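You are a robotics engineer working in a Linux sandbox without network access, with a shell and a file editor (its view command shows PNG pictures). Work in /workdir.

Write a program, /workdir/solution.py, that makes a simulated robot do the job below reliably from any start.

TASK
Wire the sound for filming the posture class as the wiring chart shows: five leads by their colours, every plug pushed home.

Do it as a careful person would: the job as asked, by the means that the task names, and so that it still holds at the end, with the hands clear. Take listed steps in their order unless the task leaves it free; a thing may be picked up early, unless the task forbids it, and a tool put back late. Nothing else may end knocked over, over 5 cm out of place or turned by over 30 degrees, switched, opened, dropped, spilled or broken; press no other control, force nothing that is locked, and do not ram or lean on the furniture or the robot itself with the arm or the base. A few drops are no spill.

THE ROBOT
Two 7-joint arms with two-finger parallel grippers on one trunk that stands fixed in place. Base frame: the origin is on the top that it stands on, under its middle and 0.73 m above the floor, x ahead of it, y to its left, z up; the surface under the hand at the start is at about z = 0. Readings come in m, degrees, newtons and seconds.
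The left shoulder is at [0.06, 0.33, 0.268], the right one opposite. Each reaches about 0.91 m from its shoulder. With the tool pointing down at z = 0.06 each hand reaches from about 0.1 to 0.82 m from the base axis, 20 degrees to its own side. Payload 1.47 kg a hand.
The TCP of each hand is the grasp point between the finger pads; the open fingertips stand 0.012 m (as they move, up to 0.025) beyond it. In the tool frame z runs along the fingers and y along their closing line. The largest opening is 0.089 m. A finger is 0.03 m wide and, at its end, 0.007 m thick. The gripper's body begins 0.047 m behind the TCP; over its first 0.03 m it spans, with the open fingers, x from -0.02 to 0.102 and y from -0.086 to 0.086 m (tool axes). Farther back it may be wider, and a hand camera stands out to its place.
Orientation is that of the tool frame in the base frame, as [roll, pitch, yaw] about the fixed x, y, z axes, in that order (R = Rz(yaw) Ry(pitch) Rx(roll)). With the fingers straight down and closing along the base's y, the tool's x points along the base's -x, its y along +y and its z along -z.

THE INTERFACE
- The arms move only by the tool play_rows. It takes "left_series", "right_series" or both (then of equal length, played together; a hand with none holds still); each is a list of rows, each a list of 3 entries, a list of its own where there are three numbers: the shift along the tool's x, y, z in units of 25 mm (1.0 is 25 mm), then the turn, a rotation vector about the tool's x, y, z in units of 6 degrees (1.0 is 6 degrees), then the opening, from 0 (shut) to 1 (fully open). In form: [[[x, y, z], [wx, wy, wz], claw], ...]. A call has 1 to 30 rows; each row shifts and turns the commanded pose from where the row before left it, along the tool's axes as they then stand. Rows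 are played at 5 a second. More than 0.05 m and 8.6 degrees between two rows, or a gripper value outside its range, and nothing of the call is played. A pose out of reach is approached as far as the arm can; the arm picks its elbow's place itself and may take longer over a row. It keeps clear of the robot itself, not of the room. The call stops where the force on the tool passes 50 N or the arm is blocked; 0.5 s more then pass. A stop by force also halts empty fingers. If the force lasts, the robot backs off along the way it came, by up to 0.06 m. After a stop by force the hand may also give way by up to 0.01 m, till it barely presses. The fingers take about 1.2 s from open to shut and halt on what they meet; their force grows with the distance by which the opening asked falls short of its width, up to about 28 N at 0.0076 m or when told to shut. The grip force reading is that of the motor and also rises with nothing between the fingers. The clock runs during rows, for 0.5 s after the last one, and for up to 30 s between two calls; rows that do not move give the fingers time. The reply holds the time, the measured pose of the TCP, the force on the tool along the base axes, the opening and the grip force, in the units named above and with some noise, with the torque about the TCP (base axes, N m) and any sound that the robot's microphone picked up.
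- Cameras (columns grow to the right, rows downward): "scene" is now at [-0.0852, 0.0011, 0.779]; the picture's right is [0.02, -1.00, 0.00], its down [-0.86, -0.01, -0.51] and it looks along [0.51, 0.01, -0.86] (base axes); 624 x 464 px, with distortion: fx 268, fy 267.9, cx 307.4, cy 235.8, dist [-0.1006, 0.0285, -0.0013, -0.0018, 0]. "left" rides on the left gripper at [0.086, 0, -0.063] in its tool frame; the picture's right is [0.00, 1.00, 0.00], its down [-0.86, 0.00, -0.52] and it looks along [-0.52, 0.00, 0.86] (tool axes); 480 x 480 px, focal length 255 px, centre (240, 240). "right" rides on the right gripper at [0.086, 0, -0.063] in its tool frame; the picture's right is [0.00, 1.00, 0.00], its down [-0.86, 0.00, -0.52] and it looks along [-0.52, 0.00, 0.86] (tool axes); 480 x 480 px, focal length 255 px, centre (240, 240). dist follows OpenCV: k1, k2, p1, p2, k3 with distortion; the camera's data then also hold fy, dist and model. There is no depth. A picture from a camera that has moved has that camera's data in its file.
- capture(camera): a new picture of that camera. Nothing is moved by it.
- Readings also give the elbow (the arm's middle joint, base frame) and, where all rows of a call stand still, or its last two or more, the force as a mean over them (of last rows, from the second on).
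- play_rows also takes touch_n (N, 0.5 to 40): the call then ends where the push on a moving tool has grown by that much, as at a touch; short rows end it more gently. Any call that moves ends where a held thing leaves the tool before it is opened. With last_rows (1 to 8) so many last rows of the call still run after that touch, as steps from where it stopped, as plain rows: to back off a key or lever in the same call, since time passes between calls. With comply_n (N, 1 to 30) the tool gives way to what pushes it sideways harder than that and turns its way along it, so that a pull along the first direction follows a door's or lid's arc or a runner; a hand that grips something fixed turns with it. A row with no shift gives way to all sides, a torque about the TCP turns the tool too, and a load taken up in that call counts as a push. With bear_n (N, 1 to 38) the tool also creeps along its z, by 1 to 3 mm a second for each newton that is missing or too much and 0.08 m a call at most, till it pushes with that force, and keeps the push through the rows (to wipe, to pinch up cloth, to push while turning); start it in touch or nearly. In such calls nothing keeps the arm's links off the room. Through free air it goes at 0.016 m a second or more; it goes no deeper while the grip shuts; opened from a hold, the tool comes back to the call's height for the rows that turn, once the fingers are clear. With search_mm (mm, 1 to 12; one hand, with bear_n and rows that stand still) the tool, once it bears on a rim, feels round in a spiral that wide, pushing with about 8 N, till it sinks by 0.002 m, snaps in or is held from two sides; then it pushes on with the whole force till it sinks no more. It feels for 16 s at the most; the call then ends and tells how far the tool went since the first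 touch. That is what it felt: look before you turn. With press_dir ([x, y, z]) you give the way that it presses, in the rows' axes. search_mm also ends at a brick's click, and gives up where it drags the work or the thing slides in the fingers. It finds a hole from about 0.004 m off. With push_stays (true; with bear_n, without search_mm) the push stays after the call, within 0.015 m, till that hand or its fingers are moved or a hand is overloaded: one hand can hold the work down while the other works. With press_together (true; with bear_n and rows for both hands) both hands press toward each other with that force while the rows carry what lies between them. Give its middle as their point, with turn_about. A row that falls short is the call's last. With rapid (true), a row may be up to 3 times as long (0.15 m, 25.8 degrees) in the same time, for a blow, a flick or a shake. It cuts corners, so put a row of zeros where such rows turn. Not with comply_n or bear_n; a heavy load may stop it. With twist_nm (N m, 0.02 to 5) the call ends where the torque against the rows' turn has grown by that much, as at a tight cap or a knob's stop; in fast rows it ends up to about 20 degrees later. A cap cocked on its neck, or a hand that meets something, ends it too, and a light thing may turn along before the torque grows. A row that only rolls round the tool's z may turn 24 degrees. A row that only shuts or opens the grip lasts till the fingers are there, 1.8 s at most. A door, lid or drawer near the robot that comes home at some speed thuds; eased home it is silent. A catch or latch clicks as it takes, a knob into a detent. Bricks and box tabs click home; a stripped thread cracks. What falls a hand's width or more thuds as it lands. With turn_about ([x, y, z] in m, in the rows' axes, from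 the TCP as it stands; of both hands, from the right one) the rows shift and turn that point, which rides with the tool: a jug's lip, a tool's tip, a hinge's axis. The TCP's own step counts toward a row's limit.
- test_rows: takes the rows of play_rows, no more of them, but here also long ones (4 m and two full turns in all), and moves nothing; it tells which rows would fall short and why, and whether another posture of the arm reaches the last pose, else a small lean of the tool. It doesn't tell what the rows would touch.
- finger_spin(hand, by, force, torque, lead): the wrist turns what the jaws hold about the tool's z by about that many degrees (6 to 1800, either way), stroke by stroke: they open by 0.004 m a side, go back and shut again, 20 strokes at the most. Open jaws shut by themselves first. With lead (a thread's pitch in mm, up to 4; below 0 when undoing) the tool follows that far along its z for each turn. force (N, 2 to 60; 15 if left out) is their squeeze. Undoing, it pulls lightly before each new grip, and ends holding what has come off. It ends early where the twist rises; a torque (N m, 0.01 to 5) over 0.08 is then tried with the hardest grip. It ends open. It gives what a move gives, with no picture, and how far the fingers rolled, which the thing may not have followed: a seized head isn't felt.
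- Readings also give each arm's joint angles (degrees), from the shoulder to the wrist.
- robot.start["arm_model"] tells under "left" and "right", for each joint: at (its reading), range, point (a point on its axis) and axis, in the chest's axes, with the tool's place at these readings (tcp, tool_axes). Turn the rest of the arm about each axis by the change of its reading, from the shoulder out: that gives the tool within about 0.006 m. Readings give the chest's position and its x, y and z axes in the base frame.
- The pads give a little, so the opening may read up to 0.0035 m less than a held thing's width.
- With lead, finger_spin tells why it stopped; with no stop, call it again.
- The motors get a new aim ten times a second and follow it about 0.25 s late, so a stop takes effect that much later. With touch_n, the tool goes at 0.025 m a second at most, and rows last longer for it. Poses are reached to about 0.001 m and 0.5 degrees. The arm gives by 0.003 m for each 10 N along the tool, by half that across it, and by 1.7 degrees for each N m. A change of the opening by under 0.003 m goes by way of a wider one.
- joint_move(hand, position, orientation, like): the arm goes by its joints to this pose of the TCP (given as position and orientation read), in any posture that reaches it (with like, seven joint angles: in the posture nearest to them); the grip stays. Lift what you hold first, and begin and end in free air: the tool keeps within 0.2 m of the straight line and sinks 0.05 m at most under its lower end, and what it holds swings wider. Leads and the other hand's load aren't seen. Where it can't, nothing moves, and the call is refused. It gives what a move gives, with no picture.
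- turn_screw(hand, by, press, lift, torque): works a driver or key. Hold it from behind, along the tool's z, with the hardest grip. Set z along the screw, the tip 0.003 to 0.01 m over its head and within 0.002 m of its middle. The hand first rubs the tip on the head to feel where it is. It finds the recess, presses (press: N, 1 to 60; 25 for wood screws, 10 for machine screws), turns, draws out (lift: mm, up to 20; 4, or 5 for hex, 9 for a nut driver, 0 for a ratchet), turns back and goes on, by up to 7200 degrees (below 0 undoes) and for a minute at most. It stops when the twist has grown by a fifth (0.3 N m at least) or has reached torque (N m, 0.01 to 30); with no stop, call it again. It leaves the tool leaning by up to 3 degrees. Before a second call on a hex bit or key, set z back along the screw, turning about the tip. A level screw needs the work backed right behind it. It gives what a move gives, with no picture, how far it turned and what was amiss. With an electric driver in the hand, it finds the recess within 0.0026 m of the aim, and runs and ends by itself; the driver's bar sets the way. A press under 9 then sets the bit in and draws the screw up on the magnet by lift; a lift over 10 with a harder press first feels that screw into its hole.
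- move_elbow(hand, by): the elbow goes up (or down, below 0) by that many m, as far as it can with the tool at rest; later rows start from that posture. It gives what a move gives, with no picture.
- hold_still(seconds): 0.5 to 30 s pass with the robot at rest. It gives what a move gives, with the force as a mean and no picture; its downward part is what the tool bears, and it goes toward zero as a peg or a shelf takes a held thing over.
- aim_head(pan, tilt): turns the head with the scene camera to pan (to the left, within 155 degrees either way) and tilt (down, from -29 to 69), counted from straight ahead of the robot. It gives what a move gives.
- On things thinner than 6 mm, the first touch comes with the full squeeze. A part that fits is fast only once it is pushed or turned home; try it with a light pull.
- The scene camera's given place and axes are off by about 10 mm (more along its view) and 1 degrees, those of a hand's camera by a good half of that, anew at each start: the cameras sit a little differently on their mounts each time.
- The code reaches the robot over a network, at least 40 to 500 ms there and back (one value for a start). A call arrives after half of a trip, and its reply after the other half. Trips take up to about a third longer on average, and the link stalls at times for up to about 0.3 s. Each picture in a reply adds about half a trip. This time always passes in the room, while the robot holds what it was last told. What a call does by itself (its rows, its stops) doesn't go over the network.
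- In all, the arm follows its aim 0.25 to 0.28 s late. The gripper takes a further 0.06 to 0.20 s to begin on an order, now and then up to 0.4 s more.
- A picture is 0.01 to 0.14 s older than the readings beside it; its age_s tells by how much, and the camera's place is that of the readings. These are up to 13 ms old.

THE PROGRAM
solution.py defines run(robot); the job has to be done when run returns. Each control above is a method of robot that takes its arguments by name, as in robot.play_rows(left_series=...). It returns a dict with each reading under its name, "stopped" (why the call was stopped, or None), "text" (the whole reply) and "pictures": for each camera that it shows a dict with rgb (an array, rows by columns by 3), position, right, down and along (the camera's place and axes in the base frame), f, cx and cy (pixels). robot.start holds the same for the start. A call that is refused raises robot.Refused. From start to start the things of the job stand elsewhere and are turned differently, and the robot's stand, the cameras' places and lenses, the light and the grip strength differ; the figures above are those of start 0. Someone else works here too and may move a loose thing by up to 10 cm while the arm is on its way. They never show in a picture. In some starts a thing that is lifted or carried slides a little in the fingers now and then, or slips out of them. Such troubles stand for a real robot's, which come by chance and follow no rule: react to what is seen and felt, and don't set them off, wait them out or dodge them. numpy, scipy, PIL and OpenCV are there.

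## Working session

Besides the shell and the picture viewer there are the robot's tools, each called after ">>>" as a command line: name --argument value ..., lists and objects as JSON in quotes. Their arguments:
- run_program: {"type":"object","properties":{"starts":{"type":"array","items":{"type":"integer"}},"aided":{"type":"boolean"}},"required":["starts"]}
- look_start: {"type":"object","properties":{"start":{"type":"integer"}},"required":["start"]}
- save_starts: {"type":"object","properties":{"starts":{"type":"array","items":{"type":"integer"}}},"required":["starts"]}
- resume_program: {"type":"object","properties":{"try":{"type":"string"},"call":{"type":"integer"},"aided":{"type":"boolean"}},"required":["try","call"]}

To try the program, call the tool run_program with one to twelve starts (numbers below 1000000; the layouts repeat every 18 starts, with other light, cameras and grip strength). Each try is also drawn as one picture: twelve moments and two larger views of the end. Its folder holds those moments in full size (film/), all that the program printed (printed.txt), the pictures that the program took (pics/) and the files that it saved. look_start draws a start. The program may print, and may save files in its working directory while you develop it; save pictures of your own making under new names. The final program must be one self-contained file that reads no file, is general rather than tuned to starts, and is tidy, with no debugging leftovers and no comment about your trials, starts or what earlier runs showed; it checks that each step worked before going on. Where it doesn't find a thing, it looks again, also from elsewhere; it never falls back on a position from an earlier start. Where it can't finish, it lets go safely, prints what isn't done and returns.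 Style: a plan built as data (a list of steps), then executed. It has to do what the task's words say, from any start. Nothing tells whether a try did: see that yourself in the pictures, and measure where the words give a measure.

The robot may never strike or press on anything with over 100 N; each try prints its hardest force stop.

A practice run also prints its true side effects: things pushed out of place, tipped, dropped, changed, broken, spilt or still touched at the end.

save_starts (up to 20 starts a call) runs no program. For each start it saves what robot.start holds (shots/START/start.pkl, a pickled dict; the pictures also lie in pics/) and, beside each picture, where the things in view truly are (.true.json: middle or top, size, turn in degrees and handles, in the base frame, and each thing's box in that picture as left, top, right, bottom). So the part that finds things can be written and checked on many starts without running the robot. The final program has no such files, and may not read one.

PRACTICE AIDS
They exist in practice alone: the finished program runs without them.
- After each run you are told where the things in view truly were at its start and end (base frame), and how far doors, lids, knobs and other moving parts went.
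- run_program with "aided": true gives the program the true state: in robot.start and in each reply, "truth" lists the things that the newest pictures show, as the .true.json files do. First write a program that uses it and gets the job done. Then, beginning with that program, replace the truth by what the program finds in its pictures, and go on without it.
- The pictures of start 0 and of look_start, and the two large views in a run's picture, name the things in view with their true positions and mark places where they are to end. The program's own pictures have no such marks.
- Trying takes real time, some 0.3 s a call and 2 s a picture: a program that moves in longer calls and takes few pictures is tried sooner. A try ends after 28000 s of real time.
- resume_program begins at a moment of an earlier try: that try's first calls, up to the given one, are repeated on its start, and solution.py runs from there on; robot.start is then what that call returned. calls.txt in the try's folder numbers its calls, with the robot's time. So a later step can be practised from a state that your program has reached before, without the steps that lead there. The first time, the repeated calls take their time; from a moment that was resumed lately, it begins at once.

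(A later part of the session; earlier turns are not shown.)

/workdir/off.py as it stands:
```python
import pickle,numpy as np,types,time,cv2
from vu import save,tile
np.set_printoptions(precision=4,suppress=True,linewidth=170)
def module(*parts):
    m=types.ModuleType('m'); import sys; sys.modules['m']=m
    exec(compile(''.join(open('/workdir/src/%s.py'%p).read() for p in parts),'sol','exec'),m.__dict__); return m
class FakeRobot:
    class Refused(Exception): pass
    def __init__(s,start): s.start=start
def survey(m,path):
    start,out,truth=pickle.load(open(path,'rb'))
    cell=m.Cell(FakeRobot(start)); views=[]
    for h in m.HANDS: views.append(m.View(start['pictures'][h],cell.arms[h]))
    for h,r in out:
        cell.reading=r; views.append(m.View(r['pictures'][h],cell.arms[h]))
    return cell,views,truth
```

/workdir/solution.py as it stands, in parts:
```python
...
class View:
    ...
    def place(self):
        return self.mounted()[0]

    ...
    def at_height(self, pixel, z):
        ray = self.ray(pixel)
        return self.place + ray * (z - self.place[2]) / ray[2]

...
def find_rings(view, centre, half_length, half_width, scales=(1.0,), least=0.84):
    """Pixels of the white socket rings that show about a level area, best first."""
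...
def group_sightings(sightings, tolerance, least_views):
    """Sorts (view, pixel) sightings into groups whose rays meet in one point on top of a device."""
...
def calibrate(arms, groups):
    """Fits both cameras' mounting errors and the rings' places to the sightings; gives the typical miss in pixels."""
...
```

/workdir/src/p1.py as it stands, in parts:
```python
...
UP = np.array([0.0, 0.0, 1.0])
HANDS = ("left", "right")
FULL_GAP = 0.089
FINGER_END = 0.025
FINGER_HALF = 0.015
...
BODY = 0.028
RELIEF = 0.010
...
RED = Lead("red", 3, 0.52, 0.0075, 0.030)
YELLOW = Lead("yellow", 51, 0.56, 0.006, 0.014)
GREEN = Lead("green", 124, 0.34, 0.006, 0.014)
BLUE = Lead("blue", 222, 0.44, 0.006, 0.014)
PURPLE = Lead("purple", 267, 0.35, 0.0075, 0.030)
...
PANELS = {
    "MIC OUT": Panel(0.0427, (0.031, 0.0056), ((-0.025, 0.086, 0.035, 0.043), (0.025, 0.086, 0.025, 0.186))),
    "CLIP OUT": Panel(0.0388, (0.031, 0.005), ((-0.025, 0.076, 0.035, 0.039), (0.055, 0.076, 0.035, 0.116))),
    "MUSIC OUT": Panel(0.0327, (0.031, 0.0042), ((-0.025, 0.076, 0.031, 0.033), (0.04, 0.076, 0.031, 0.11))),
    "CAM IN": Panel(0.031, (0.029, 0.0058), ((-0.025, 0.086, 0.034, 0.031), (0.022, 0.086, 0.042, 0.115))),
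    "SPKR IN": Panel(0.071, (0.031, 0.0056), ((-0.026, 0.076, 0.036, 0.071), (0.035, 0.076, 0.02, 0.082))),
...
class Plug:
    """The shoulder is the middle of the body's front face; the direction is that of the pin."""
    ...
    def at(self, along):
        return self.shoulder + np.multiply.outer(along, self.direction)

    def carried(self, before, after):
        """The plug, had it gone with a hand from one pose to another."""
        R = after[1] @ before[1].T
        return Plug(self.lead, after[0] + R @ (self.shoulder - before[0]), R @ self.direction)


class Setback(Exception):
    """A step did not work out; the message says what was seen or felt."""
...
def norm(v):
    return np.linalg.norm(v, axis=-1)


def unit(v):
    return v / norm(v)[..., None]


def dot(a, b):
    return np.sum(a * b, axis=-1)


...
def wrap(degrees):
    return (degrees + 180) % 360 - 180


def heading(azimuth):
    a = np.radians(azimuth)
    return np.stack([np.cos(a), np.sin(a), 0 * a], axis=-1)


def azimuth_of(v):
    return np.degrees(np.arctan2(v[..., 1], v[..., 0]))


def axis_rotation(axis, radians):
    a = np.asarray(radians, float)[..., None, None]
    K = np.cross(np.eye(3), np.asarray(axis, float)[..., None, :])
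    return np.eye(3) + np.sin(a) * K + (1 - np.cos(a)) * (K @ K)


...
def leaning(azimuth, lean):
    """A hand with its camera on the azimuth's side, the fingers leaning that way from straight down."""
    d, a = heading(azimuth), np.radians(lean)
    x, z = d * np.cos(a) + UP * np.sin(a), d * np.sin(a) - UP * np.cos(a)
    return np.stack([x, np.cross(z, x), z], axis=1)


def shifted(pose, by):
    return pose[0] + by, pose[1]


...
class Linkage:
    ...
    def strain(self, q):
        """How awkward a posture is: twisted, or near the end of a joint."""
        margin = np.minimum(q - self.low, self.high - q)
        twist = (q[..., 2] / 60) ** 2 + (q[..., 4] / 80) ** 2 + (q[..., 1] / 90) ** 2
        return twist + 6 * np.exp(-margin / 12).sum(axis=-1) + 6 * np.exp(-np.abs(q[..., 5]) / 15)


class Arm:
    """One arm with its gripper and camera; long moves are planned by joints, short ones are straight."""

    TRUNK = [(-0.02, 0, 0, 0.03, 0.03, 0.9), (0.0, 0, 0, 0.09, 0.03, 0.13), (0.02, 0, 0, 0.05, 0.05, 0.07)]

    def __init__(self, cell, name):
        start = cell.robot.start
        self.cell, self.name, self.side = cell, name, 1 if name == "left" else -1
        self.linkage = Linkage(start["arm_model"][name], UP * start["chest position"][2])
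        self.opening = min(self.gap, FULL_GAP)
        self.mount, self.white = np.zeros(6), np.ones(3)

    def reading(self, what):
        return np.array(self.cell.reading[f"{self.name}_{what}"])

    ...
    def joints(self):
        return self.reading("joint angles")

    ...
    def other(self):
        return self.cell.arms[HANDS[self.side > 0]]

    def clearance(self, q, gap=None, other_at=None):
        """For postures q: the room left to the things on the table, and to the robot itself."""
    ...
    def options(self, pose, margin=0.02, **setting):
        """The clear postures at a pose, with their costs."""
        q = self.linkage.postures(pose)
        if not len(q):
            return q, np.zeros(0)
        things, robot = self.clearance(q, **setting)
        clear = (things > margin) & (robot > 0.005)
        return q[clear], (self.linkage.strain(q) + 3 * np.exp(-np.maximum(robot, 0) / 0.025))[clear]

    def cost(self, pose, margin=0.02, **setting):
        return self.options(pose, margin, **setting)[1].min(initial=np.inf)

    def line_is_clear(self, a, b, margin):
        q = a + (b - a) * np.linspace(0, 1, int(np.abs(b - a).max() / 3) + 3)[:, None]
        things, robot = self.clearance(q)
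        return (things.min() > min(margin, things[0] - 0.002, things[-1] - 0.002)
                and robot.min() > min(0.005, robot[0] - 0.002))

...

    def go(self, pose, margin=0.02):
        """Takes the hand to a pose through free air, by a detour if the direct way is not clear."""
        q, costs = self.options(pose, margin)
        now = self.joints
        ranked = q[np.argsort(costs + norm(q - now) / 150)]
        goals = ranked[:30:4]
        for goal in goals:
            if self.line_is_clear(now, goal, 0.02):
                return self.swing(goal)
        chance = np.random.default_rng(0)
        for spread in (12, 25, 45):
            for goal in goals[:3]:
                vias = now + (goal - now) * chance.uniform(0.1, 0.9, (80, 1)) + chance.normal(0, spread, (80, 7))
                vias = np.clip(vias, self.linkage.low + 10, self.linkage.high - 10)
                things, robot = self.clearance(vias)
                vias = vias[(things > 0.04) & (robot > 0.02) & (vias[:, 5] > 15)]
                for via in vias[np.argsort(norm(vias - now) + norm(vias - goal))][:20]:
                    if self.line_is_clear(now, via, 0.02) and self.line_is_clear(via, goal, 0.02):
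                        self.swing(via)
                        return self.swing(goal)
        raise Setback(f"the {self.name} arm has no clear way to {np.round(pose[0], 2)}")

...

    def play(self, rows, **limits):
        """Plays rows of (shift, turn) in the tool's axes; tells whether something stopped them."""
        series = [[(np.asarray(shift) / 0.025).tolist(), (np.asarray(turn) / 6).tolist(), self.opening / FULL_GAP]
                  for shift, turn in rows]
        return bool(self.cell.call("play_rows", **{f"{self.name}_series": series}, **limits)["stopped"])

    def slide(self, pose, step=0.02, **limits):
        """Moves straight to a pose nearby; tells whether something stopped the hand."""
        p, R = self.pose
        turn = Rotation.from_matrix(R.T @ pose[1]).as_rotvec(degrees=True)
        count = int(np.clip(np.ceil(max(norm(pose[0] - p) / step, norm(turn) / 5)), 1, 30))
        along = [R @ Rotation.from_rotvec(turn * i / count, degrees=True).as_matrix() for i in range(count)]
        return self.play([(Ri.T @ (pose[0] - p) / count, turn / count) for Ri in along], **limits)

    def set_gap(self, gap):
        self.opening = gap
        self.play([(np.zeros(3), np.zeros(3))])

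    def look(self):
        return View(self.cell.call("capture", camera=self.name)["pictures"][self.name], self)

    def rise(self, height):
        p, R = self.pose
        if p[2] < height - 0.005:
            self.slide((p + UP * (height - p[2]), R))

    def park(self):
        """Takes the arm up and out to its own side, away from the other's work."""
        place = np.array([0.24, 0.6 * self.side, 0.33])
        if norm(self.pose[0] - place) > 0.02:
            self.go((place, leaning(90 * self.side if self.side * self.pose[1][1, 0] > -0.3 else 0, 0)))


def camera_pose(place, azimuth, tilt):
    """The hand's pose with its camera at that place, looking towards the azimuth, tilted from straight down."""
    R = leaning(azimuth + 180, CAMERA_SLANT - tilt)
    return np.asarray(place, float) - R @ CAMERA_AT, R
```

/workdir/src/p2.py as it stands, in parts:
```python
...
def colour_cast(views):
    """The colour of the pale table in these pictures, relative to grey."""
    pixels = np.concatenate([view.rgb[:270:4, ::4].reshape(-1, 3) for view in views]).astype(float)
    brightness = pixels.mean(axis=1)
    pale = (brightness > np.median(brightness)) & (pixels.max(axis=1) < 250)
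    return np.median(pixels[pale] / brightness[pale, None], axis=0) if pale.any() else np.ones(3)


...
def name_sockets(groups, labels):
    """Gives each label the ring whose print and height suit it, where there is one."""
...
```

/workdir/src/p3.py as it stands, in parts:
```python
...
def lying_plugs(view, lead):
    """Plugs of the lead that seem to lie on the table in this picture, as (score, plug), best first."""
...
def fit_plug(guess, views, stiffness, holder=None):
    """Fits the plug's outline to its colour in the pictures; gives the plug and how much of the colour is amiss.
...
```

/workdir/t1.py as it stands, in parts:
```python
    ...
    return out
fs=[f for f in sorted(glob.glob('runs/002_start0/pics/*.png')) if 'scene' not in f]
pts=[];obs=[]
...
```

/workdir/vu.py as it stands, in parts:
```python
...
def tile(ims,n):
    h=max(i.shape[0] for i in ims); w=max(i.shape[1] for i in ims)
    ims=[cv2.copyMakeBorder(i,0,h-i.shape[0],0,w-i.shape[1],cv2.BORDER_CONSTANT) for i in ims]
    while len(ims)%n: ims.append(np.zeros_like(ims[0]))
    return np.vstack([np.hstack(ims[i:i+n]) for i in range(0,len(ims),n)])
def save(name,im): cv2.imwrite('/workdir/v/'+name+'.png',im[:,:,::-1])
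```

```bash
cd /workdir
python3 - <<'E'
s=open('src/p1.py').read()
i=s.index("    def go(self"); j=s.index("    def play(self")
s=s[:i]+'''    def travel(self, goals):
        """Goes through free air to the first of these postures that it can, by a detour if need be."""
        now = self.joints
        for goal in goals:
            if self.line_is_clear(now, goal, 0.02):
                return self.swing(goal)
        chance = np.random.default_rng(0)
        for spread in (12, 25, 45):
            for goal in goals[:3]:
                vias = now + (goal - now) * chance.uniform(0.1, 0.9, (80, 1)) + chance.normal(0, spread, (80, 7))
                vias = np.clip(vias, self.linkage.low + 10, self.linkage.high - 10)
                things, robot = self.clearance(vias)
                vias = vias[(things > 0.04) & (robot > 0.02) & (vias[:, 5] > 15)]
                for via in vias[np.argsort(norm(vias - now) + norm(vias - goal))][:20]:
                    if self.line_is_clear(now, via, 0.02) and self.line_is_clear(via, goal, 0.02):
                        self.swing(via)
                        return self.swing(goal)
        raise Setback(f"the {self.name} arm has no clear way")

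    def go(self, pose, margin=0.02):
        q, costs = self.options(pose, margin)
        self.travel(q[np.argsort(costs + norm(q - self.joints) / 150)][:30:4])

    def route(self, stops, first=None, **setting):
        """The cheapest smooth chain of postures through stops of (pose, margin), and its cost."""
        last, total, stages = first, np.zeros(1), []
        for pose, margin in stops:
            q, costs = self.options(pose, margin, **setting)
            if not len(q):
                return None, np.inf
            step = q[:, None] - last.reshape(-1, 7) if last is not None else np.zeros((len(q), 1, 7))
            sums = total + np.where(np.abs(step).max(axis=-1) < 60, dot(step, step) / 40 ** 2, np.inf)
            stages.append((q, sums.argmin(axis=1)))
            last, total = q, sums.min(axis=1) + costs / 2
        i, chain = total.argmin(), []
        for q, before in reversed(stages):
            chain.insert(0, q[i])
            i = before[i]
        return (chain, total.min()) if np.isfinite(total.min()) else (None, np.inf)

'''+s[j:]
i=s.index("    def park(self"); j=s.index("def camera_pose")
s=s[:i]+'''    def park(self):
        """Takes the arm up and out to its own side, away from the other's work."""
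        if np.abs(self.joints[:6] - self.PARKED[:6]).max() > 8:
            self.travel([np.r_[self.PARKED[:6], np.clip(self.joints[6], -160, 160)]])


'''+s[j:]
s=s.replace('''(0.02, 0, 0, 0.05, 0.05, 0.07)]
''','''(0.02, 0, 0, 0.05, 0.05, 0.07)]
    PARKED = np.array([-65.0, -20, 0, 125, 0, 76, 0])
''')
s=s.replace('''    def cost(self, pose, margin=0.02, **setting):
        return self.options(pose, margin, **setting)[1].min(initial=np.inf)

''','')
s=s.replace("        things, robot = self.clearance(q, **setting)\n        clear =","        q = q[np.argsort(self.linkage.strain(q))[:60]]\n        things, robot = self.clearance(q, **setting)\n        clear =")
open('src/p1.py','w').write(s)
E
cat > src/p4.py <<'E'
# ---------------------------------------------------------------- the workplace

LEAN = 50
GRIP_BACK = 0.022
CARRY_HEIGHT = 0.165


def grasp_pose(plug, skew=0.0, lean=LEAN):
    """The hand's pose with the low corners of its pads beside the plug's body, just off the table."""
    R = leaning(azimuth_of(plug.direction) + skew, lean)
    corner = plug.at(-GRIP_BACK) * [1, 1, 0] + UP * 0.0008
    return corner - R @ [-FINGER_HALF, 0, FINGER_END], R


def upright_pose(held, place, approach):
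    """The hand's pose, reaching in towards that azimuth, with the held plug upright and its shoulder at the place."""
    R = leaning(approach + 180, -40)
    pointing = R @ held.direction
    R = axis_rotation(unit(unit(pointing - UP)), np.pi) @ axis_rotation(pointing, np.pi) @ R
    return place - R @ held.shoulder, R


def in_tool(plug, pose):
    return plug.carried(pose, (np.zeros(3), np.eye(3)))


def in_room(held, pose):
    return held.carried((np.zeros(3), np.eye(3)), pose)


def stops_between(a, b, way):
    """Poses on the way from a to b, turning about the upright by the short way (0) or a whole turn more (1 or -1)."""
    swing = wrap(azimuth_of(b[1][:, 1]) - azimuth_of(a[1][:, 1])) + 360 * way
    tip = Rotation.from_matrix((axis_rotation(UP, np.radians(swing)) @ a[1]).T @ b[1]).as_rotvec()
    count = int(max(abs(swing) / 30, np.degrees(norm(tip)) / 25, norm(b[0] - a[0]) / 0.1)) + 1
    return [(a[0] + (b[0] - a[0]) * t, axis_rotation(UP, np.radians(swing * t)) @ a[1] @ Rotation.from_rotvec(tip * t).as_matrix())
            for t in np.arange(1, count + 1) / count]


class Cell:
    """The robot at its table, with what it knows of the devices."""

    def __init__(self, robot):
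        self.robot, self.reading = robot, robot.start
        self.arms = {name: Arm(self, name) for name in HANDS}
        self.sockets = {}

    def call(self, control, **arguments):
        try:
            reply = getattr(self.robot, control)(**arguments)
        except self.robot.Refused as refusal:
            raise Setback(f"{control} was refused: {refusal}") from None
        self.reading = {**self.reading, **reply}
        return reply

    def obstacles(self):
        """Upright boxes over the devices, the chart, the plugs that stand in sockets and the things to the right."""
        wall = (0.95, 0, 0, 0.25, 1.0, 1.5)
        if len(self.sockets) < len(PANELS):
            return [wall, (0.46, 0, 0, 0.14, 0.55, 0.12), (0.48, 0.33, 0, 0.12, 0.18, 0.19), (0.78, 0, 0, 0.25, 1.0, 0.28),
                    (0.4, -0.8, 0, 0.25, 0.42, 0.06)]
        x, y, _ = self.sockets["MUSIC"].place
        boxes = [wall, (x + 0.3, y + 0.04, 0, 0.18, 0.22, 0.1), (x + 0.3, y + 0.04, 0, 0.135, 0.22, 0.27),
                 (0.3, y - 0.8, 0, 0.2, 0.41, 0.055), (0.7, -0.9, 0, 0.2, 0.42, 0.3)]
        for socket in self.sockets.values():
            for near, far, half_width, top in PANELS[socket.label].blocks:
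                x, y, _ = socket.place + heading(socket.turn) * (near + far) / 2
                boxes.append((x, y, socket.turn, (far - near) / 2, half_width, top))
            if socket.lead:
                boxes.append((*socket.place[:2], 0, socket.lead.radius, socket.lead.radius, socket.place[2] + BODY + RELIEF))
        return boxes

    def looks(self, stands):
        """Pictures from stands of (camera place, azimuth, tilt), given for the left arm and mirrored for the right."""
        views = []
        for arm in self.arms.values():
            for (x, y, z), azimuth, tilt in stands:
                pose = camera_pose((x, y * arm.side, z), azimuth * arm.side, tilt)
                if y < 0.19:
                    arm.other.park()
                try:
                    arm.go(pose)
                except Setback as e:
                    print(e, pose[0])  #DEV
                    continue
                views.append(arm.look())
            if y < 0.19:
                arm.park()
        return views

    def survey(self):
        """Finds and names the ten sockets, and learns how the hand cameras sit."""
        for arm in self.arms.values():
            arm.rise(0.28)
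        arms = list(self.arms.values())
        views = self.looks([((0.33, 0.25, 0.34), 0, 10), ((0.42, 0.40, 0.35), 120, 5), ((0.38, 0.04, 0.31), 50, 10),
                            ((0.17, -0.04, 0.21), 25, 58), ((0.3, -0.2, 0.34), 0, 10)])
        for arm in arms:
            arm.white = colour_cast([view for view in views if view.arm is arm])
        sightings = [(view, pixel) for view in views
                     for pixel in find_rings(view, np.array([0.45, 0, 0.045]), 0.15, 0.55, scales=(0.93, 1.1))]
        for tolerance in (0.014, 0.004):
            calibrate(arms, group_sightings(sightings, tolerance, 2))
        self.sockets = name_sockets(group_sightings(sightings, 0.002, 2), list(PANELS))


E
cat > src/t_job.py <<'E'
def truth_of(cell,lead,near):
    T=[t for t in cell.reading.get('truth',[]) if t['name']==lead.colour+' plug']
    if not T: return None
    return min(T,key=lambda t:norm(np.array(t['centre'])-near))
def log(cell,tag,plug):
    c=plug.at((plug.lead.pin-0.038)/2); t=truth_of(cell,plug.lead,c)
    if t: print('   ',tag,'true-est',((t['centre']-c)*1000).round(1),'tilt',t['tilt'],'est',round(float(np.degrees(np.arccos(-plug.direction[2]))),1))
def brief(arm):
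    r=arm.cell.reading
    return f"p={r[arm.name+'_position']} o={r[arm.name+'_orientation']} F={r[arm.name+'_force']} gap={arm.gap} "+' | '.join(l for l in r['text'].split('\n') if not l.startswith(('left_','right_','chest','head','time','truth')))[:200]
def carry_stops(lift,held,socket,approach,way):
    hover=upright_pose(held,socket.place+UP*(held.lead.pin+0.02),approach)
    front=(hover[0]-heading(approach)*0.06)*[1,1,0]+UP*max(CARRY_HEIGHT,hover[0][2]),hover[1]
    home=upright_pose(held,socket.place,approach)
    return [(p,0.015) for p in stops_between(lift,front,way)]+[(hover,0.004),(home,0.001)]
def plan(cell,plug,socket):
    best=(np.inf,)
    for arm in cell.arms.values():
        setting=dict(gap=2*plug.lead.radius+0.01,other_at=Arm.PARKED)
        for skew in (0,15,-15,30,-30):
            pose=grasp_pose(plug,skew)
            if not len(arm.options(pose,0.002,**setting)[0]): continue
            held=in_tool(plug,grasp_pose(plug))
            lift=pose[0]*[1,1,0]+UP*CARRY_HEIGHT,pose[1]
            for approach in (0,20,-20,40,-40):
                if not len(arm.options(upright_pose(held,socket.place,approach),0.001,**setting)[0]): continue
                chain,cost=arm.route([(lift,0.015),(shifted(pose,UP*0.05),0.004),(pose,0.002),(lift,0.015)]+carry_stops(lift,held,socket,approach,0),**setting)
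                cost+=abs(skew)/5+abs(approach)/15
                if cost<best[0]: best=(cost,arm,skew,approach,chain)
            break
    return best
def connect(cell,plug,socket):
    import time; t=time.process_time()
    best=plan(cell,plug,socket)
    if len(best)==1: raise Setback('no plan')
    cost,arm,skew,approach,chain=best
    print(plug.lead.colour,socket.label,plug.shoulder.round(3),round(float(azimuth_of(plug.direction))),arm.name,'cost',round(cost,1),skew,approach,'cpu',round(time.process_time()-t,1),'t',cell.reading['time'])
    arm.other.park()
    arm.set_gap(2*plug.lead.radius+0.012)
    arm.travel(chain[:1]); v1=arm.look()
    plug,r=fit_plug(plug,[v1],np.array([0.0001,0.005])); 
    arm.slide(shifted(grasp_pose(plug,skew),UP*0.04)); v2=arm.look()
    plug,r=fit_plug(plug,[v2],np.array([0.0001,0.005])); log(cell,'near %.3f'%r,plug)
    pose=grasp_pose(plug,skew)
    arm.slide(shifted(pose,UP*0.012))
    if arm.slide(pose,step=0.004,touch_n=4): print('   touch',brief(arm))
    arm.set_gap(0)
    print('    shut',arm.gap,((arm.pose[0]-pose[0])*1000).round(1))
    if abs(arm.gap-2*plug.lead.radius)>0.003: 
        arm.look(); arm.set_gap(0.03); arm.rise(0.2); raise Setback('bad gap')
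    flat=Plug(plug.lead,plug.at(-GRIP_BACK)+heading(azimuth_of(plug.direction)+skew)*GRIP_BACK,heading(azimuth_of(plug.direction)+skew))
    held=in_tool(flat,(arm.pose[0],pose[1]))
    arm.rise(CARRY_HEIGHT)
    chain,cost=arm.route(carry_stops(arm.pose,held,socket,approach,0),first=arm.joints)
    if chain is None: raise Setback('no carry')
    for q in chain[:-1]: arm.swing(q)
    arm.slide(upright_pose(held,socket.place+UP*(held.lead.pin+0.012),approach))
    v=arm.look(); log(cell,'hover',in_room(held,arm.pose))
    rings=find_rings(v,socket.place,0.01,0.01)
    if rings: print('    ring',((v.at_height(rings[0],socket.place[2])-socket.place)*1000).round(1))
    home=upright_pose(held,socket.place,approach)
    arm.slide(shifted(home,-UP*0.003),step=0.004,touch_n=8)
    print('    down',((arm.pose[0]-home[0])*1000).round(1),brief(arm))
    if 'snap' not in cell.reading['text']:
        arm.play([(np.zeros(3),np.zeros(3))]*3,bear_n=15,search_mm=5,press_dir=(arm.pose[1].T@-UP).tolist())
        print('    search',((arm.pose[0]-home[0])*1000).round(1),brief(arm))
    arm.look(); log(cell,'home',Plug(plug.lead,socket.place,-UP))
    arm.set_gap(2*plug.lead.radius+0.01)
    p,R=arm.pose
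    arm.slide((p-heading(approach)*0.04+UP*0.02,R))
    arm.slide((p-heading(approach)*0.1+UP*0.09,R))
    arm.look()
    socket.lead=plug.lead
    arm.set_gap(FULL_GAP)
def run(robot):
    import pickle
    cell=Cell(robot); cell.survey()
    print(len(cell.sockets),[(a.mount*[1e3,1e3,1e3,57,57,57]).round(1) for a in cell.arms.values()])
    for lead,label,side in [(BLUE,'CAM',1),(BLUE,'CAM IN',-1),(PURPLE,'SPKR',1),(PURPLE,'SPKR IN',-1),(GREEN,'MUSIC',-1),(GREEN,'MUSIC OUT',1),(RED,'MIC',-1),(YELLOW,'CLIP',-1),(YELLOW,'CLIP OUT',1),(RED,'MIC OUT',1)]:
        try:
            views=cell.looks([((0.25,0.21,0.38),0,12)])
            C=[(s,p) for v in views for s,p in lying_plugs(v,lead) if s>0.75 and all(norm((p.shoulder-k.place)[:2])>0.035 for k in cell.sockets.values())]
            if not C: raise Setback('not found')
            connect(cell,max(C,key=lambda c:side*c[1].shoulder[1])[1],cell.sockets[label])
        except Setback as e: print('SETBACK',lead.colour,label,e)
    cell.looks([((0.33,0.21,0.38),0,12)])
E
cat src/p[1-4].py src/t_job.py > solution.py; python3 -c "import solution"
```

```text
(no output)
```

>>> run_program --starts '[0,5]' --aided true

```text
start 0: the program ran to its end; ended at 489 s after 302 calls; force stops 0; side effects: none; picture: runs/009_start0/film.png
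truly, at the start (base frame, m): red lead middle [0.231, -0.038, 0.003]; red plug middle [0.273, 0.26, 0.007], turned -11.0 degrees; red plug middle [0.193, -0.337, 0.007], turned 171.0 degrees; yellow lead middle [0.179, 0.111, 0.003]; yellow plug middle [0.231, 0.344, 0.006], turned 3.0 degrees; yellow plug middle [0.127, -0.122, 0.006], turned -5.0 degrees; green lead middle [0.365, -0.107, 0.003]; green plug middle [0.362, 0.118, 0.006], turned 4.0 degrees; green plug middle [0.366, -0.33, 0.006], turned 176.0 degrees; blue lead middle [0.278, -0.074, 0.003]; blue plug middle [0.307, 0.136, 0.009], turned 4.0 degrees; blue plug middle [0.284, -0.287, 0.006], turned -179.0 degrees; purple lead middle [0.309, 0.09, 0.003]; purple plug middle [0.301, 0.357, 0.008], turned 179.0 degrees; purple plug middle [0.317, -0.177, 0.008], turned 166.0 degrees; video camera middle [0.436, -0.179, 0.058], turned -93.0 degrees
truly, at the end (base frame, m): red lead middle [0.372, 0.145, 0.025]; red plug middle [0.377, 0.371, 0.05], turned -85.0 degrees; red plug middle [0.258, -0.128, 0.008], turned -23.0 degrees; yellow lead middle [0.33, 0.214, 0.048]; yellow plug middle [0.171, 0.373, 0.006], turned 44.0 degrees; yellow plug middle [0.413, 0.064, 0.06], turned 170.0 degrees; green lead middle [0.405, -0.004, 0.07]; green plug middle [0.368, 0.088, 0.006], turned 159.0 degrees; green plug middle [0.412, -0.011, 0.065], turned -158.0 degrees; blue lead middle [0.446, -0.158, 0.151]; blue plug middle [0.412, -0.088, 0.061], turned -29.0 degrees; blue plug middle [0.405, -0.177, 0.042], turned 166.0 degrees; purple lead middle [0.429, -0.131, 0.087]; purple plug middle [0.412, -0.049, 0.059], turned -34.0 degrees; purple plug middle [0.469, -0.287, 0.078], turned -56.0 degrees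; video camera middle [0.436, -0.179, 0.058], turned -93.0 degrees
 z of: [120.0, -280.0] | the left tool went since the first touch: [-0.0018, 0.0027, -0.0045]
    home true-est [-2.4  0.4  4. ] tilt 4 est 0.0
SETBACK green MUSIC OUT no plan
red MIC [ 0.191 -0.344  0.008] -100 left cost 23.0 0 20 cpu 0.6 t 350.7
SETBACK red MIC joint_move was refused: it found no way there; nothing moved
yellow CLIP [ 0.126 -0.134  0.006] -100 right cost 26.9 -15 -20 cpu 0.7 t 366.9
    near 0.006 true-est [-0.  -1.3  0. ] tilt 90 est 90.0
    shut 0.012 [-0.  -0.4  0.5]
    hover true-est [-0.1 -0.8 -3.3] tilt 4 est 0.3
    ring [ 0.3 -1.8  0. ]
    down [-0.8 -0.3  8. ] p=[0.3928, 0.0729, 0.0874] o=[-179.8, 39.7, 160.1] F=[-1.5, -1.8, -2.2] gap=0.012 right joints allow a turn about the tool's z of: [220.0, -130.0] | stopped in row 7 (right hand): the force on the tool changed by as much as was asked; the commanded pose now lies on the row's line, 
    search [-1.5 -1.2 -2.8] p=[0.3921, 0.072, 0.0766] o=[178.6, 47.3, 158.3] F=[-0.5, -0.5, -1.3] gap=0.0117 right joints allow a turn about the tool's z of: [210.0, -130.0] | the right tool went since the first touch: [-0.0016, -0.0014, -0.0101] | heard: snap | stopped in row 3 (right hand): it sank and bea
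    home true-est [-1.2 -1.6 -0.3] tilt 2 est 0.0
joint_move was refused: it found no way there; nothing moved [0.31049777 0.21       0.29222176]
SETBACK yellow CLIP OUT no plan
red MIC OUT [0.277 0.266 0.008] 80 right cost 26.9 15 40 cpu 0.4 t 426.0
    near 0.005 true-est [-0.2  0.5  0.5] tilt 90 est 90.0
   touch p=[0.2719, 0.2329, 0.0315] o=[-180.0, -50.0, 92.6] F=[0.4, -0.6, 0.7] gap=0.0271 right joints allow a turn about the tool's z of: [360.0, -60.0] | stopped in row 4 (right hand): the force on the tool changed by as much as was asked; the commanded pose now lies on the row's line, a
    shut 0.0147 [0.  0.4 3.4]
    hover true-est [-1.2 -1.2 -1.5] tilt 5 est 0.1
    ring [1.2 2.7 0. ]
    down [ 0.1  0.6 30.1] p=[0.3657, 0.3257, 0.1034] o=[179.9, 40.2, -139.8] F=[-0.7, -1.0, 1.9] gap=0.0147 right joints allow a turn about the tool's z of: [350.0, -80.0] | stopped in row 7 (right hand): the force on the tool changed by as much as was asked; the commanded pose now lies on the row's line, a
    search [ 3.1 -2.4 25.6] p=[0.3687, 0.3227, 0.0989] o=[178.8, 40.9, -143.9] F=[-0.9, 4.6, 7.6] gap=0.0152 right joints allow a turn about the tool's z of: [340.0, -80.0] | the right tool went since the first touch: [0.0033, -0.0031, -0.0043]
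    home true-est [ 0.8 -3.7 28.8] tilt 11 est 0.0

start 5: the program ran to its end; ended at 471 s after 266 calls; force stops 0; side effects: sd yellow lead b is still touched; picture: runs/009_start5/film.png
truly, at the start (base frame, m): red lead middle [0.271, -0.037, 0.003]; red plug middle [0.252, 0.265, 0.007], turned 4.0 degrees; red plug middle [0.288, -0.338, 0.007], turned -178.0 degrees; yellow lead middle [0.163, -0.014, 0.003]; yellow plug middle [0.119, 0.221, 0.006], turned 27.0 degrees; yellow plug middle [0.207, -0.249, 0.006], turned 18.0 degrees; green lead middle [0.359, -0.101, 0.003]; green plug middle [0.362, 0.123, 0.006], turned 2.0 degrees; green plug middle [0.355, -0.325, 0.006], turned 175.0 degrees; blue lead middle [0.243, -0.116, 0.003]; blue plug middle [0.251, 0.098, 0.006], turned 176.0 degrees; blue plug middle [0.238, -0.33, 0.006], turned 1.0 degrees; purple lead middle [0.312, 0.059, 0.003]; purple plug middle [0.293, 0.325, 0.008], turned -178.0 degrees; purple plug middle [0.332, -0.207, 0.008], turned 170.0 degrees; video camera middle [0.435, -0.24, 0.058], turned -89.0 degrees
truly, at the end (base frame, m): red lead middle [0.355, 0.071, 0.045]; red plug middle [0.284, 0.261, 0.008], turned 165.0 degrees; red plug middle [0.411, -0.021, 0.053], turned -134.0 degrees; yellow lead middle [0.449, 0.331, 0.13]; yellow plug middle [0.389, 0.211, 0.261], turned -170.0 degrees; green lead middle [0.356, -0.103, 0.003]; green plug middle [0.362, 0.12, 0.006], turned 2.0 degrees; green plug middle [0.356, -0.323, 0.006], turned 154.0 degrees; blue lead middle [0.431, -0.207, 0.062]; blue plug middle [0.343, -0.097, 0.017], turned -46.0 degrees; blue plug middle [0.403, -0.241, 0.042], turned 175.0 degrees; purple lead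 middle [0.416, -0.184, 0.097]; purple plug middle [0.413, -0.096, 0.053], turned -28.0 degrees; purple plug middle [0.411, -0.345, 0.076], turned 139.0 degrees; video camera middle [0.434, -0.24, 0.058], turned -89.0 degrees; clip microphone receiver middle [0.448, 0.201, 0.057], turned -92.0 degrees
truly, parts that move: room door lever turns from 0 (shut) to 40 (open) degrees: -0 at the start, -0 to -0 on the way, -0 at the end
017, -0.0121] | heard: snap | stopped in row 3 (right hand): it sank and bear
    home true-est [-0.1  0.6  0.5] tilt 1 est 0.0
purple SPKR IN [ 0.346 -0.176  0.008] -80 right cost 29.4 15 40 cpu 0.3 t 268.4
    near 0.006 true-est [ 1.3 -1.3  0.5] tilt 90 est 90.0
    shut 0.0148 [ 0.6 -0.8  0.9]
    hover true-est [-0.7  0.2  1.6] tilt 1 est 0.1
    ring [-1.3  0.5  0. ]
    down [-0.7 -0.1  9.7] p=[0.3952, -0.3602, 0.1113] o=[-179.8, 40.4, -139.8] F=[2.0, 0.8, -2.5] gap=0.0148 right joints allow a turn about the tool's z of: [110.0, -330.0] | stopped in row 11 (right hand): the force on the tool changed by as much as was asked; the commanded pose now lies on the row's line,
    search [-0.5 -0.1 -3.1] p=[0.3954, -0.3602, 0.0985] o=[179.7, 43.2, -136.3] F=[0.3, 1.4, 1.3] gap=0.0148 right joints allow a turn about the tool's z of: [120.0, -220.0] | the right tool went since the first touch: [-0.0005, -0.0001, -0.0124] | stopped in row 3 (right hand): it sank and bears again, or i
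    home true-est [-1.4  0.9  0.9] tilt 1 est 0.0
SETBACK green MUSIC no plan
SETBACK green MUSIC OUT no plan
red MIC [ 0.292 -0.343  0.008] -80 left cost 25.0 0 40 cpu 0.6 t 348.6
    near 0.004 true-est [-0.8  1.2  0.5] tilt 90 est 90.0
    shut 0.0147 [1.6 0.1 0.5]
    hover true-est [ 0.9 -1.2  0.9] tilt 1 est 0.1
    ring [-0.9 -0.7  0. ]
    down [ 0.8 -1.2 27.2] p=[0.3967, -0.0368, 0.1072] o=[179.9, 40.0, -139.7] F=[0.5, 0.8, 1.0] gap=0.0147 left joints allow a turn about the tool's z of: [130.0, -230.0] | stopped in row 7 (left hand): the force on the tool changed by as much as was asked; the commanded pose now lies on the row's line, as
    search [-1.6 -0.4 -3.7] p=[0.3943, -0.036, 0.0763] o=[180.0, 45.1, -137.7] F=[0.0, 1.0, 1.6] gap=0.0147 left joints allow a turn about the tool's z of: [140.0, -220.0] | the left tool went since the first touch: [-0.0015, -0.0007, -0.0201] | heard: snap | stopped in row 3 (left hand): it sank and bears 
    home true-est [-0.3 -0.4  0.5] tilt 1 est 0.0
yellow CLIP [ 0.208 -0.261  0.006] -80 left cost 29.3 -15 20 cpu 0.6 t 407.0
    near 0.007 true-est [-0.4  1.1  0. ] tilt 90 est 90.0
    shut 0.0121 [ 2.6 -1.4  1.9]
SETBACK yellow CLIP no carry
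yellow CLIP OUT [0.155 0.113 0.006] -170 right cost 7.5 0 0 cpu 0.6 t 440.1
    near 0.183 true-est [ 49.3 560.2 263. ] tilt 46 est 90.1
    shut 0.0 [-0.2 -0.   0.5]
SETBACK yellow CLIP OUT bad gap
the left arm has no clear way [0.31049777 0.21       0.29222176]
SETBACK red MIC OUT not found
```

```bash
cd /workdir
sed -E 's/(left|right) joints allow[^|]*\|//; s/the commanded pose now.*//; s/stopped in row [0-9]+ \([a-z ]+\)://' runs/009_start0/printed.txt | cut -c1-210 | head -48
```

```text
10 [array([ 3.5, -2.1,  3.7, -0.1,  0.3,  0.4]), array([ 0.5, -0.8,  0.5,  0.3, -0. , -0.2])]
blue CAM [0.313 0.145 0.006] 70 right cost 31.8 15 -40 cpu 0.7 t 62.3
    near 0.007 true-est [0.7 0.6 3. ] tilt 93 est 90.0
    shut 0.012 [0.3 0.6 0.5]
    hover true-est [-1.4  1.9 -0.8] tilt 3 est 0.1
    down [-0.4  0.8 14.7] p=[0.3976, -0.0706, 0.0937] o=[-180.0, 40.0, 140.3] F=[-0.5, -0.1, 1.3] gap=0.012   the force on the tool changed by as much as was asked; 
    search [ 2.2 -0.3 -2.4] p=[0.4002, -0.0717, 0.0766] o=[-179.5, 43.8, 138.1] F=[0.1, 0.5, 1.9] gap=0.012  the right tool went since the first touch: [0.0024, -0.0015, -0.0167] | heard: snap |  it sank and be
    home true-est [0.6 0.3 0.9] tilt 2 est 0.0
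blue CAM IN [ 0.268 -0.268  0.006] 180 right cost 23.6 -15 -40 cpu 0.4 t 122.2
    near 0.007 true-est [-1.1  0.4  0. ] tilt 90 est 90.0
    shut 0.0117 [-0.2 -0.2  0.3]
    hover true-est [-0.3  0.1 -1.7] tilt 1 est 0.0
    down [0.4 0.4 5.7] p=[0.3875, -0.1626, 0.0679] o=[179.3, 39.9, 139.0] F=[-0.1, 1.0, -2.8] gap=0.0117   the force on the tool changed by as much as was asked; 
    search [ 0.   1.3 -2.2] p=[0.3871, -0.1617, 0.06] o=[-179.5, 45.7, 138.7] F=[-1.1, -0.9, 1.5] gap=0.0117  the right tool went since the first touch: [-0.0007, 0.0007, -0.0076] | heard: snap |  it sank and b
    home true-est [ 0.3  0.4 -0.7] tilt 0 est 0.0
purple SPKR [0.298 0.37  0.008] 90 right cost 23.9 0 -40 cpu 0.6 t 169.0
    near 0.006 true-est [0.6 0.3 0.5] tilt 90 est 90.0
    shut 0.0146 [ 0.4 -0.5  0.4]
    hover true-est [0.1 0.  0.2] tilt 1 est 0.1
    down [ 0.1  0.2 10.7] p=[0.3994, -0.0342, 0.0908] o=[179.8, 40.0, 139.6] F=[-0.5, 0.7, -2.7] gap=0.0146   the force on the tool changed by as much as was asked; 
    search [-4.3 -0.7  5. ] p=[0.395, -0.0351, 0.0851] o=[179.8, 40.3, 140.2] F=[0.9, -3.9, 8.9] gap=0.0146  the right tool went since the first touch: [-0.0047, -0.0014, -0.0054]
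    home true-est [-3.4 -0.6  6.9] tilt 2 est 0.0
purple SPKR IN [ 0.351 -0.139  0.008] -80 right cost 22.2 15 40 cpu 0.4 t 232.0
    near 0.007 true-est [ 0.8 -1.8  0.5] tilt 90 est 90.0
   touch p=[0.3433, -0.1055, 0.0312] o=[-179.8, -49.9, -67.5] F=[-0.1, -0.5, 2.2] gap=0.0264   the force on the tool changed by as much as was asked; 
    shut 0.0155 [0.1 0.4 3.2]
    hover true-est [-1.7  3.  -3.7] tilt 9 est 0.1
    ring [-0.2 -0.   0. ]
    down [ 0.7  0.1 30.8] p=[0.4465, -0.3126, 0.1345] o=[-179.9, 40.3, -140.2] F=[-1.1, 0.1, 0.7] gap=0.0148   the force on the tool changed by as much as was asked; 
    search [-0.3  4.1 25. ] p=[0.4455, -0.3086, 0.1287] o=[-179.7, 39.9, -140.0] F=[0.4, -0.3, -0.4] gap=0.0  the right tool went since the first touch: [-0.0009, 0.0038, -0.0052] |  the held thing left the too
    home true-est [ 3.9 11.   2.1] tilt 90 est 0.0
green MUSIC [ 0.366 -0.345  0.006] -90 left cost 25.7 15 20 cpu 0.6 t 286.6
    near 0.006 true-est [0.3 1.3 0. ] tilt 90 est 90.0
    shut 0.0119 [ 0.4 -0.4  0. ]
    hover true-est [-0.4 -0.8  1.4] tilt 1 est 0.2
    ring [-2.2 -1.9  0. ]
    down [-0.9 -0.9  5.1] p=[0.3935, -0.0193, 0.0841] o=[179.7, 39.8, -160.2] F=[-0.1, -0.1, -1.8] gap=0.0119   the force on the tool changed by as much as was asked; 
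    search [-1.6  2.1  0.2] p=[0.3928, -0.0163, 0.0792] o=[-178.8, 40.0, -160.3] F=[-1.2, -7.7, 8.8] gap=0.0119  the left tool went since the first touch: [-0.0018, 0.0027, -0.0045]
    home true-est [-2.4  0.4  4. ] tilt 4 est 0.0
SETBACK green MUSIC OUT no plan
red MIC [ 0.191 -0.344  0.008] -100 left cost 23.0 0 20 cpu 0.6 t 350.7
SETBACK red MIC joint_move was refused: it found no way there; nothing moved
yellow CLIP [ 0.126 -0.134  0.006] -100 right cost 26.9 -15 -20 cpu 0.7 t 366.9
    near 0.006 true-est [-0.  -1.3  0. ] tilt 90 est 90.0
    shut 0.012 [-0.  -0.4  0.5]
    hover true-est [-0.1 -0.8 -3.3] tilt 4 est 0.3
    ring [ 0.3 -1.8  0. ]
    down [-0.8 -0.3  8. ] p=[0.3928, 0.0729, 0.0874] o=[-179.8, 39.7, 160.1] F=[-1.5, -1.8, -2.2] gap=0.012   the force on the tool changed by as much as was asked; 
```

```bash
cd /workdir && cat > mt.py <<'E'
import sys,glob,cv2
from vu import *
# mt.py RUN[_startS] cols slice [size]
a=sys.argv[1].split('_')
d=sorted(glob.glob('/workdir/runs/%03d_start%s'%(int(a[0]),a[1] if len(a)>1 else '*')))[0]
n=int(sys.argv[2]) if len(sys.argv)>2 else 4
fs=[f for f in sorted(glob.glob(d+'/pics/*.png'),key=lambda f:int(f.split('/')[-1].split('_')[0])) if '/000_' not in f]
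tot=len(fs)
if len(sys.argv)>3:
    s=sys.argv[3]
    fs=[f for f in fs if int(f.split('/')[-1].split('_')[0]) in eval('['+s[1:]+']')] if s[0]=='#' else eval('fs['+s+']')
ims=[]
for f in fs:
    im=cv2.imread(f)[:,:,::-1]
    if im.shape[1]>480: im=im[:,72:552]
    if len(sys.argv)>4: im=cv2.resize(im,(int(sys.argv[4]),)*2,interpolation=cv2.INTER_AREA)
    im=im.copy(); cv2.putText(im,f.split('/')[-1][:-4],(3,14),0,0.5,(255,0,255),1); ims.append(im)
save('a',tile(ims,n)); print(tot,len(fs))
E
python3 mt.py 9_0 5 "10:25" 380
```

```text
66 15
```

View /workdir/v/a.png

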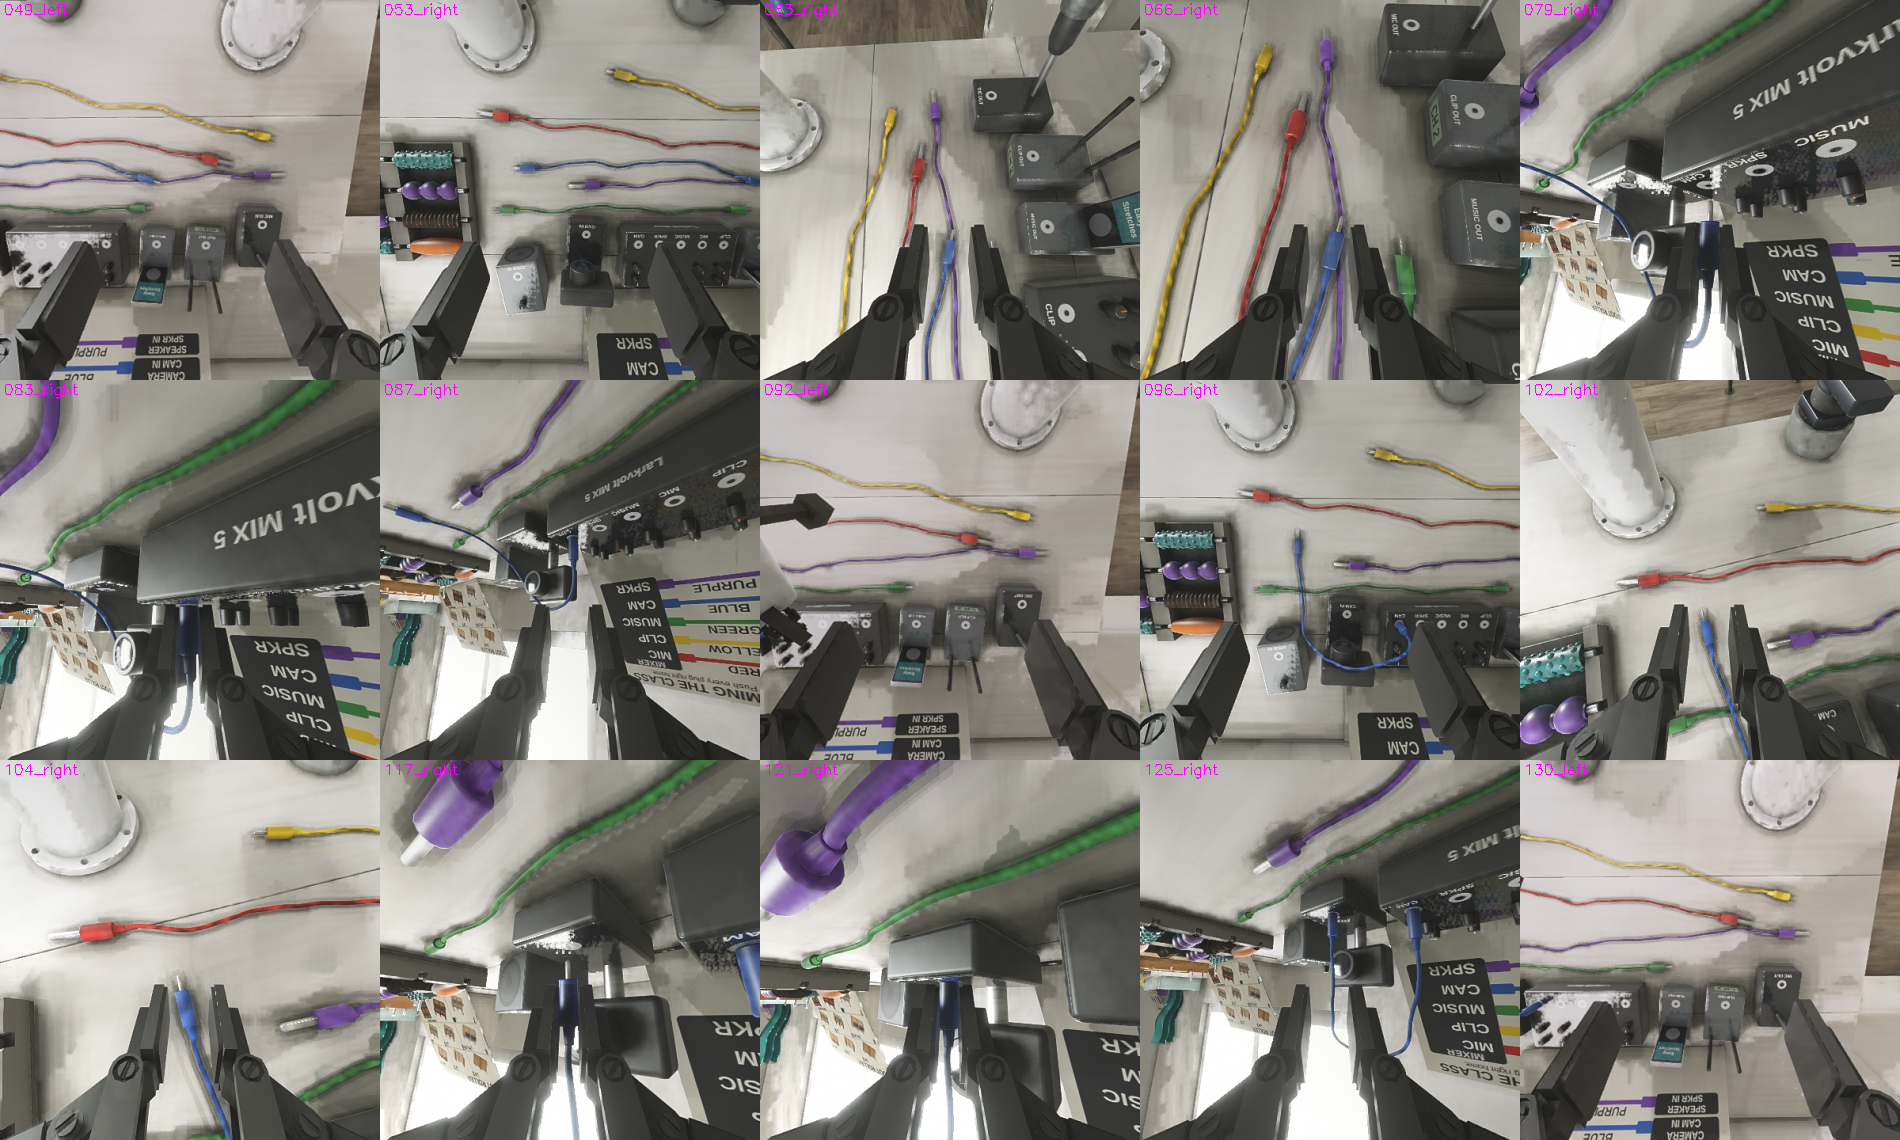

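```bash
cd /workdir && python3 mt.py 9_0 5 "-25:" 380; sed -E 's/(left|right) joints allow[^|]*\|//; s/the commanded pose now.*//; s/stopped in row [0-9]+ \([a-z ]+\)://' runs/009_start5/printed.txt | cut -c1-170 | head -16; grep -c . runs/009_start0/calls.txt; grep -n -i -B1 refus runs/009_start0/calls.txt | cut -c1-330 | head
```

```text
66 25
10 [array([-6.6,  1.9,  2.8,  0.5, -0.4,  0.1]), array([-0.8,  6.5, -0.1,  0.2, -0.3,  0.2])]
blue CAM [0.253 0.112 0.006] 90 left cost 23.8 0 0 cpu 0.6 t 75.4
    near 0.012 true-est [-0.1 -0.3  0. ] tilt 90 est 90.0
    shut 0.0119 [0.5 0.1 0.3]
    hover true-est [-6.8  0.  -2.3] tilt 5 est 0.1
    ring [-1.4  0.   0. ]
    down [-0.5 -0.6 14.6] p=[0.3907, -0.1346, 0.0946] o=[-179.8, 40.3, -179.6] F=[0.4, -0.1, 0.7] gap=0.0119   the force on the tool changed by as much as was asked; 
    search [-6.8 -7.6 -0.9] p=[0.3844, -0.1416, 0.0791] o=[179.7, 40.3, -180.0] F=[-0.1, 0.3, 1.7] gap=0.0119  the left tool went since the first touch: [-0.0067, -0.0069
    home true-est [-15.9  -6.5   0.5] tilt 40 est 0.0
blue CAM IN [ 0.216 -0.299  0.006] -170 left cost 13.4 15 -20 cpu 0.6 t 137.3
    near 0.009 true-est [-0.6  0.7  0. ] tilt 88 est 90.0
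    shut 0.0118 [1.1 0.5 0. ]
    hover true-est [-0.5 -0.2 -1.3] tilt 2 est 0.3
    ring [-2.4  1.4  0. ]
    down [0.4 0.4 4.7] p=[0.3827, -0.2333, 0.0688] o=[-179.4, 40.4, 160.6] F=[0.3, -0.6, -1.5] gap=0.0118   the force on the tool changed by as much as was asked; 
    search [-0.5  0.8 -2.8] p=[0.3818, -0.2329, 0.0613] o=[-179.2, 41.3, 162.3] F=[0.7, -0.5, -1.7] gap=0.0118  the left tool went since the first touch: [-0.0013, 0.0014
300
```

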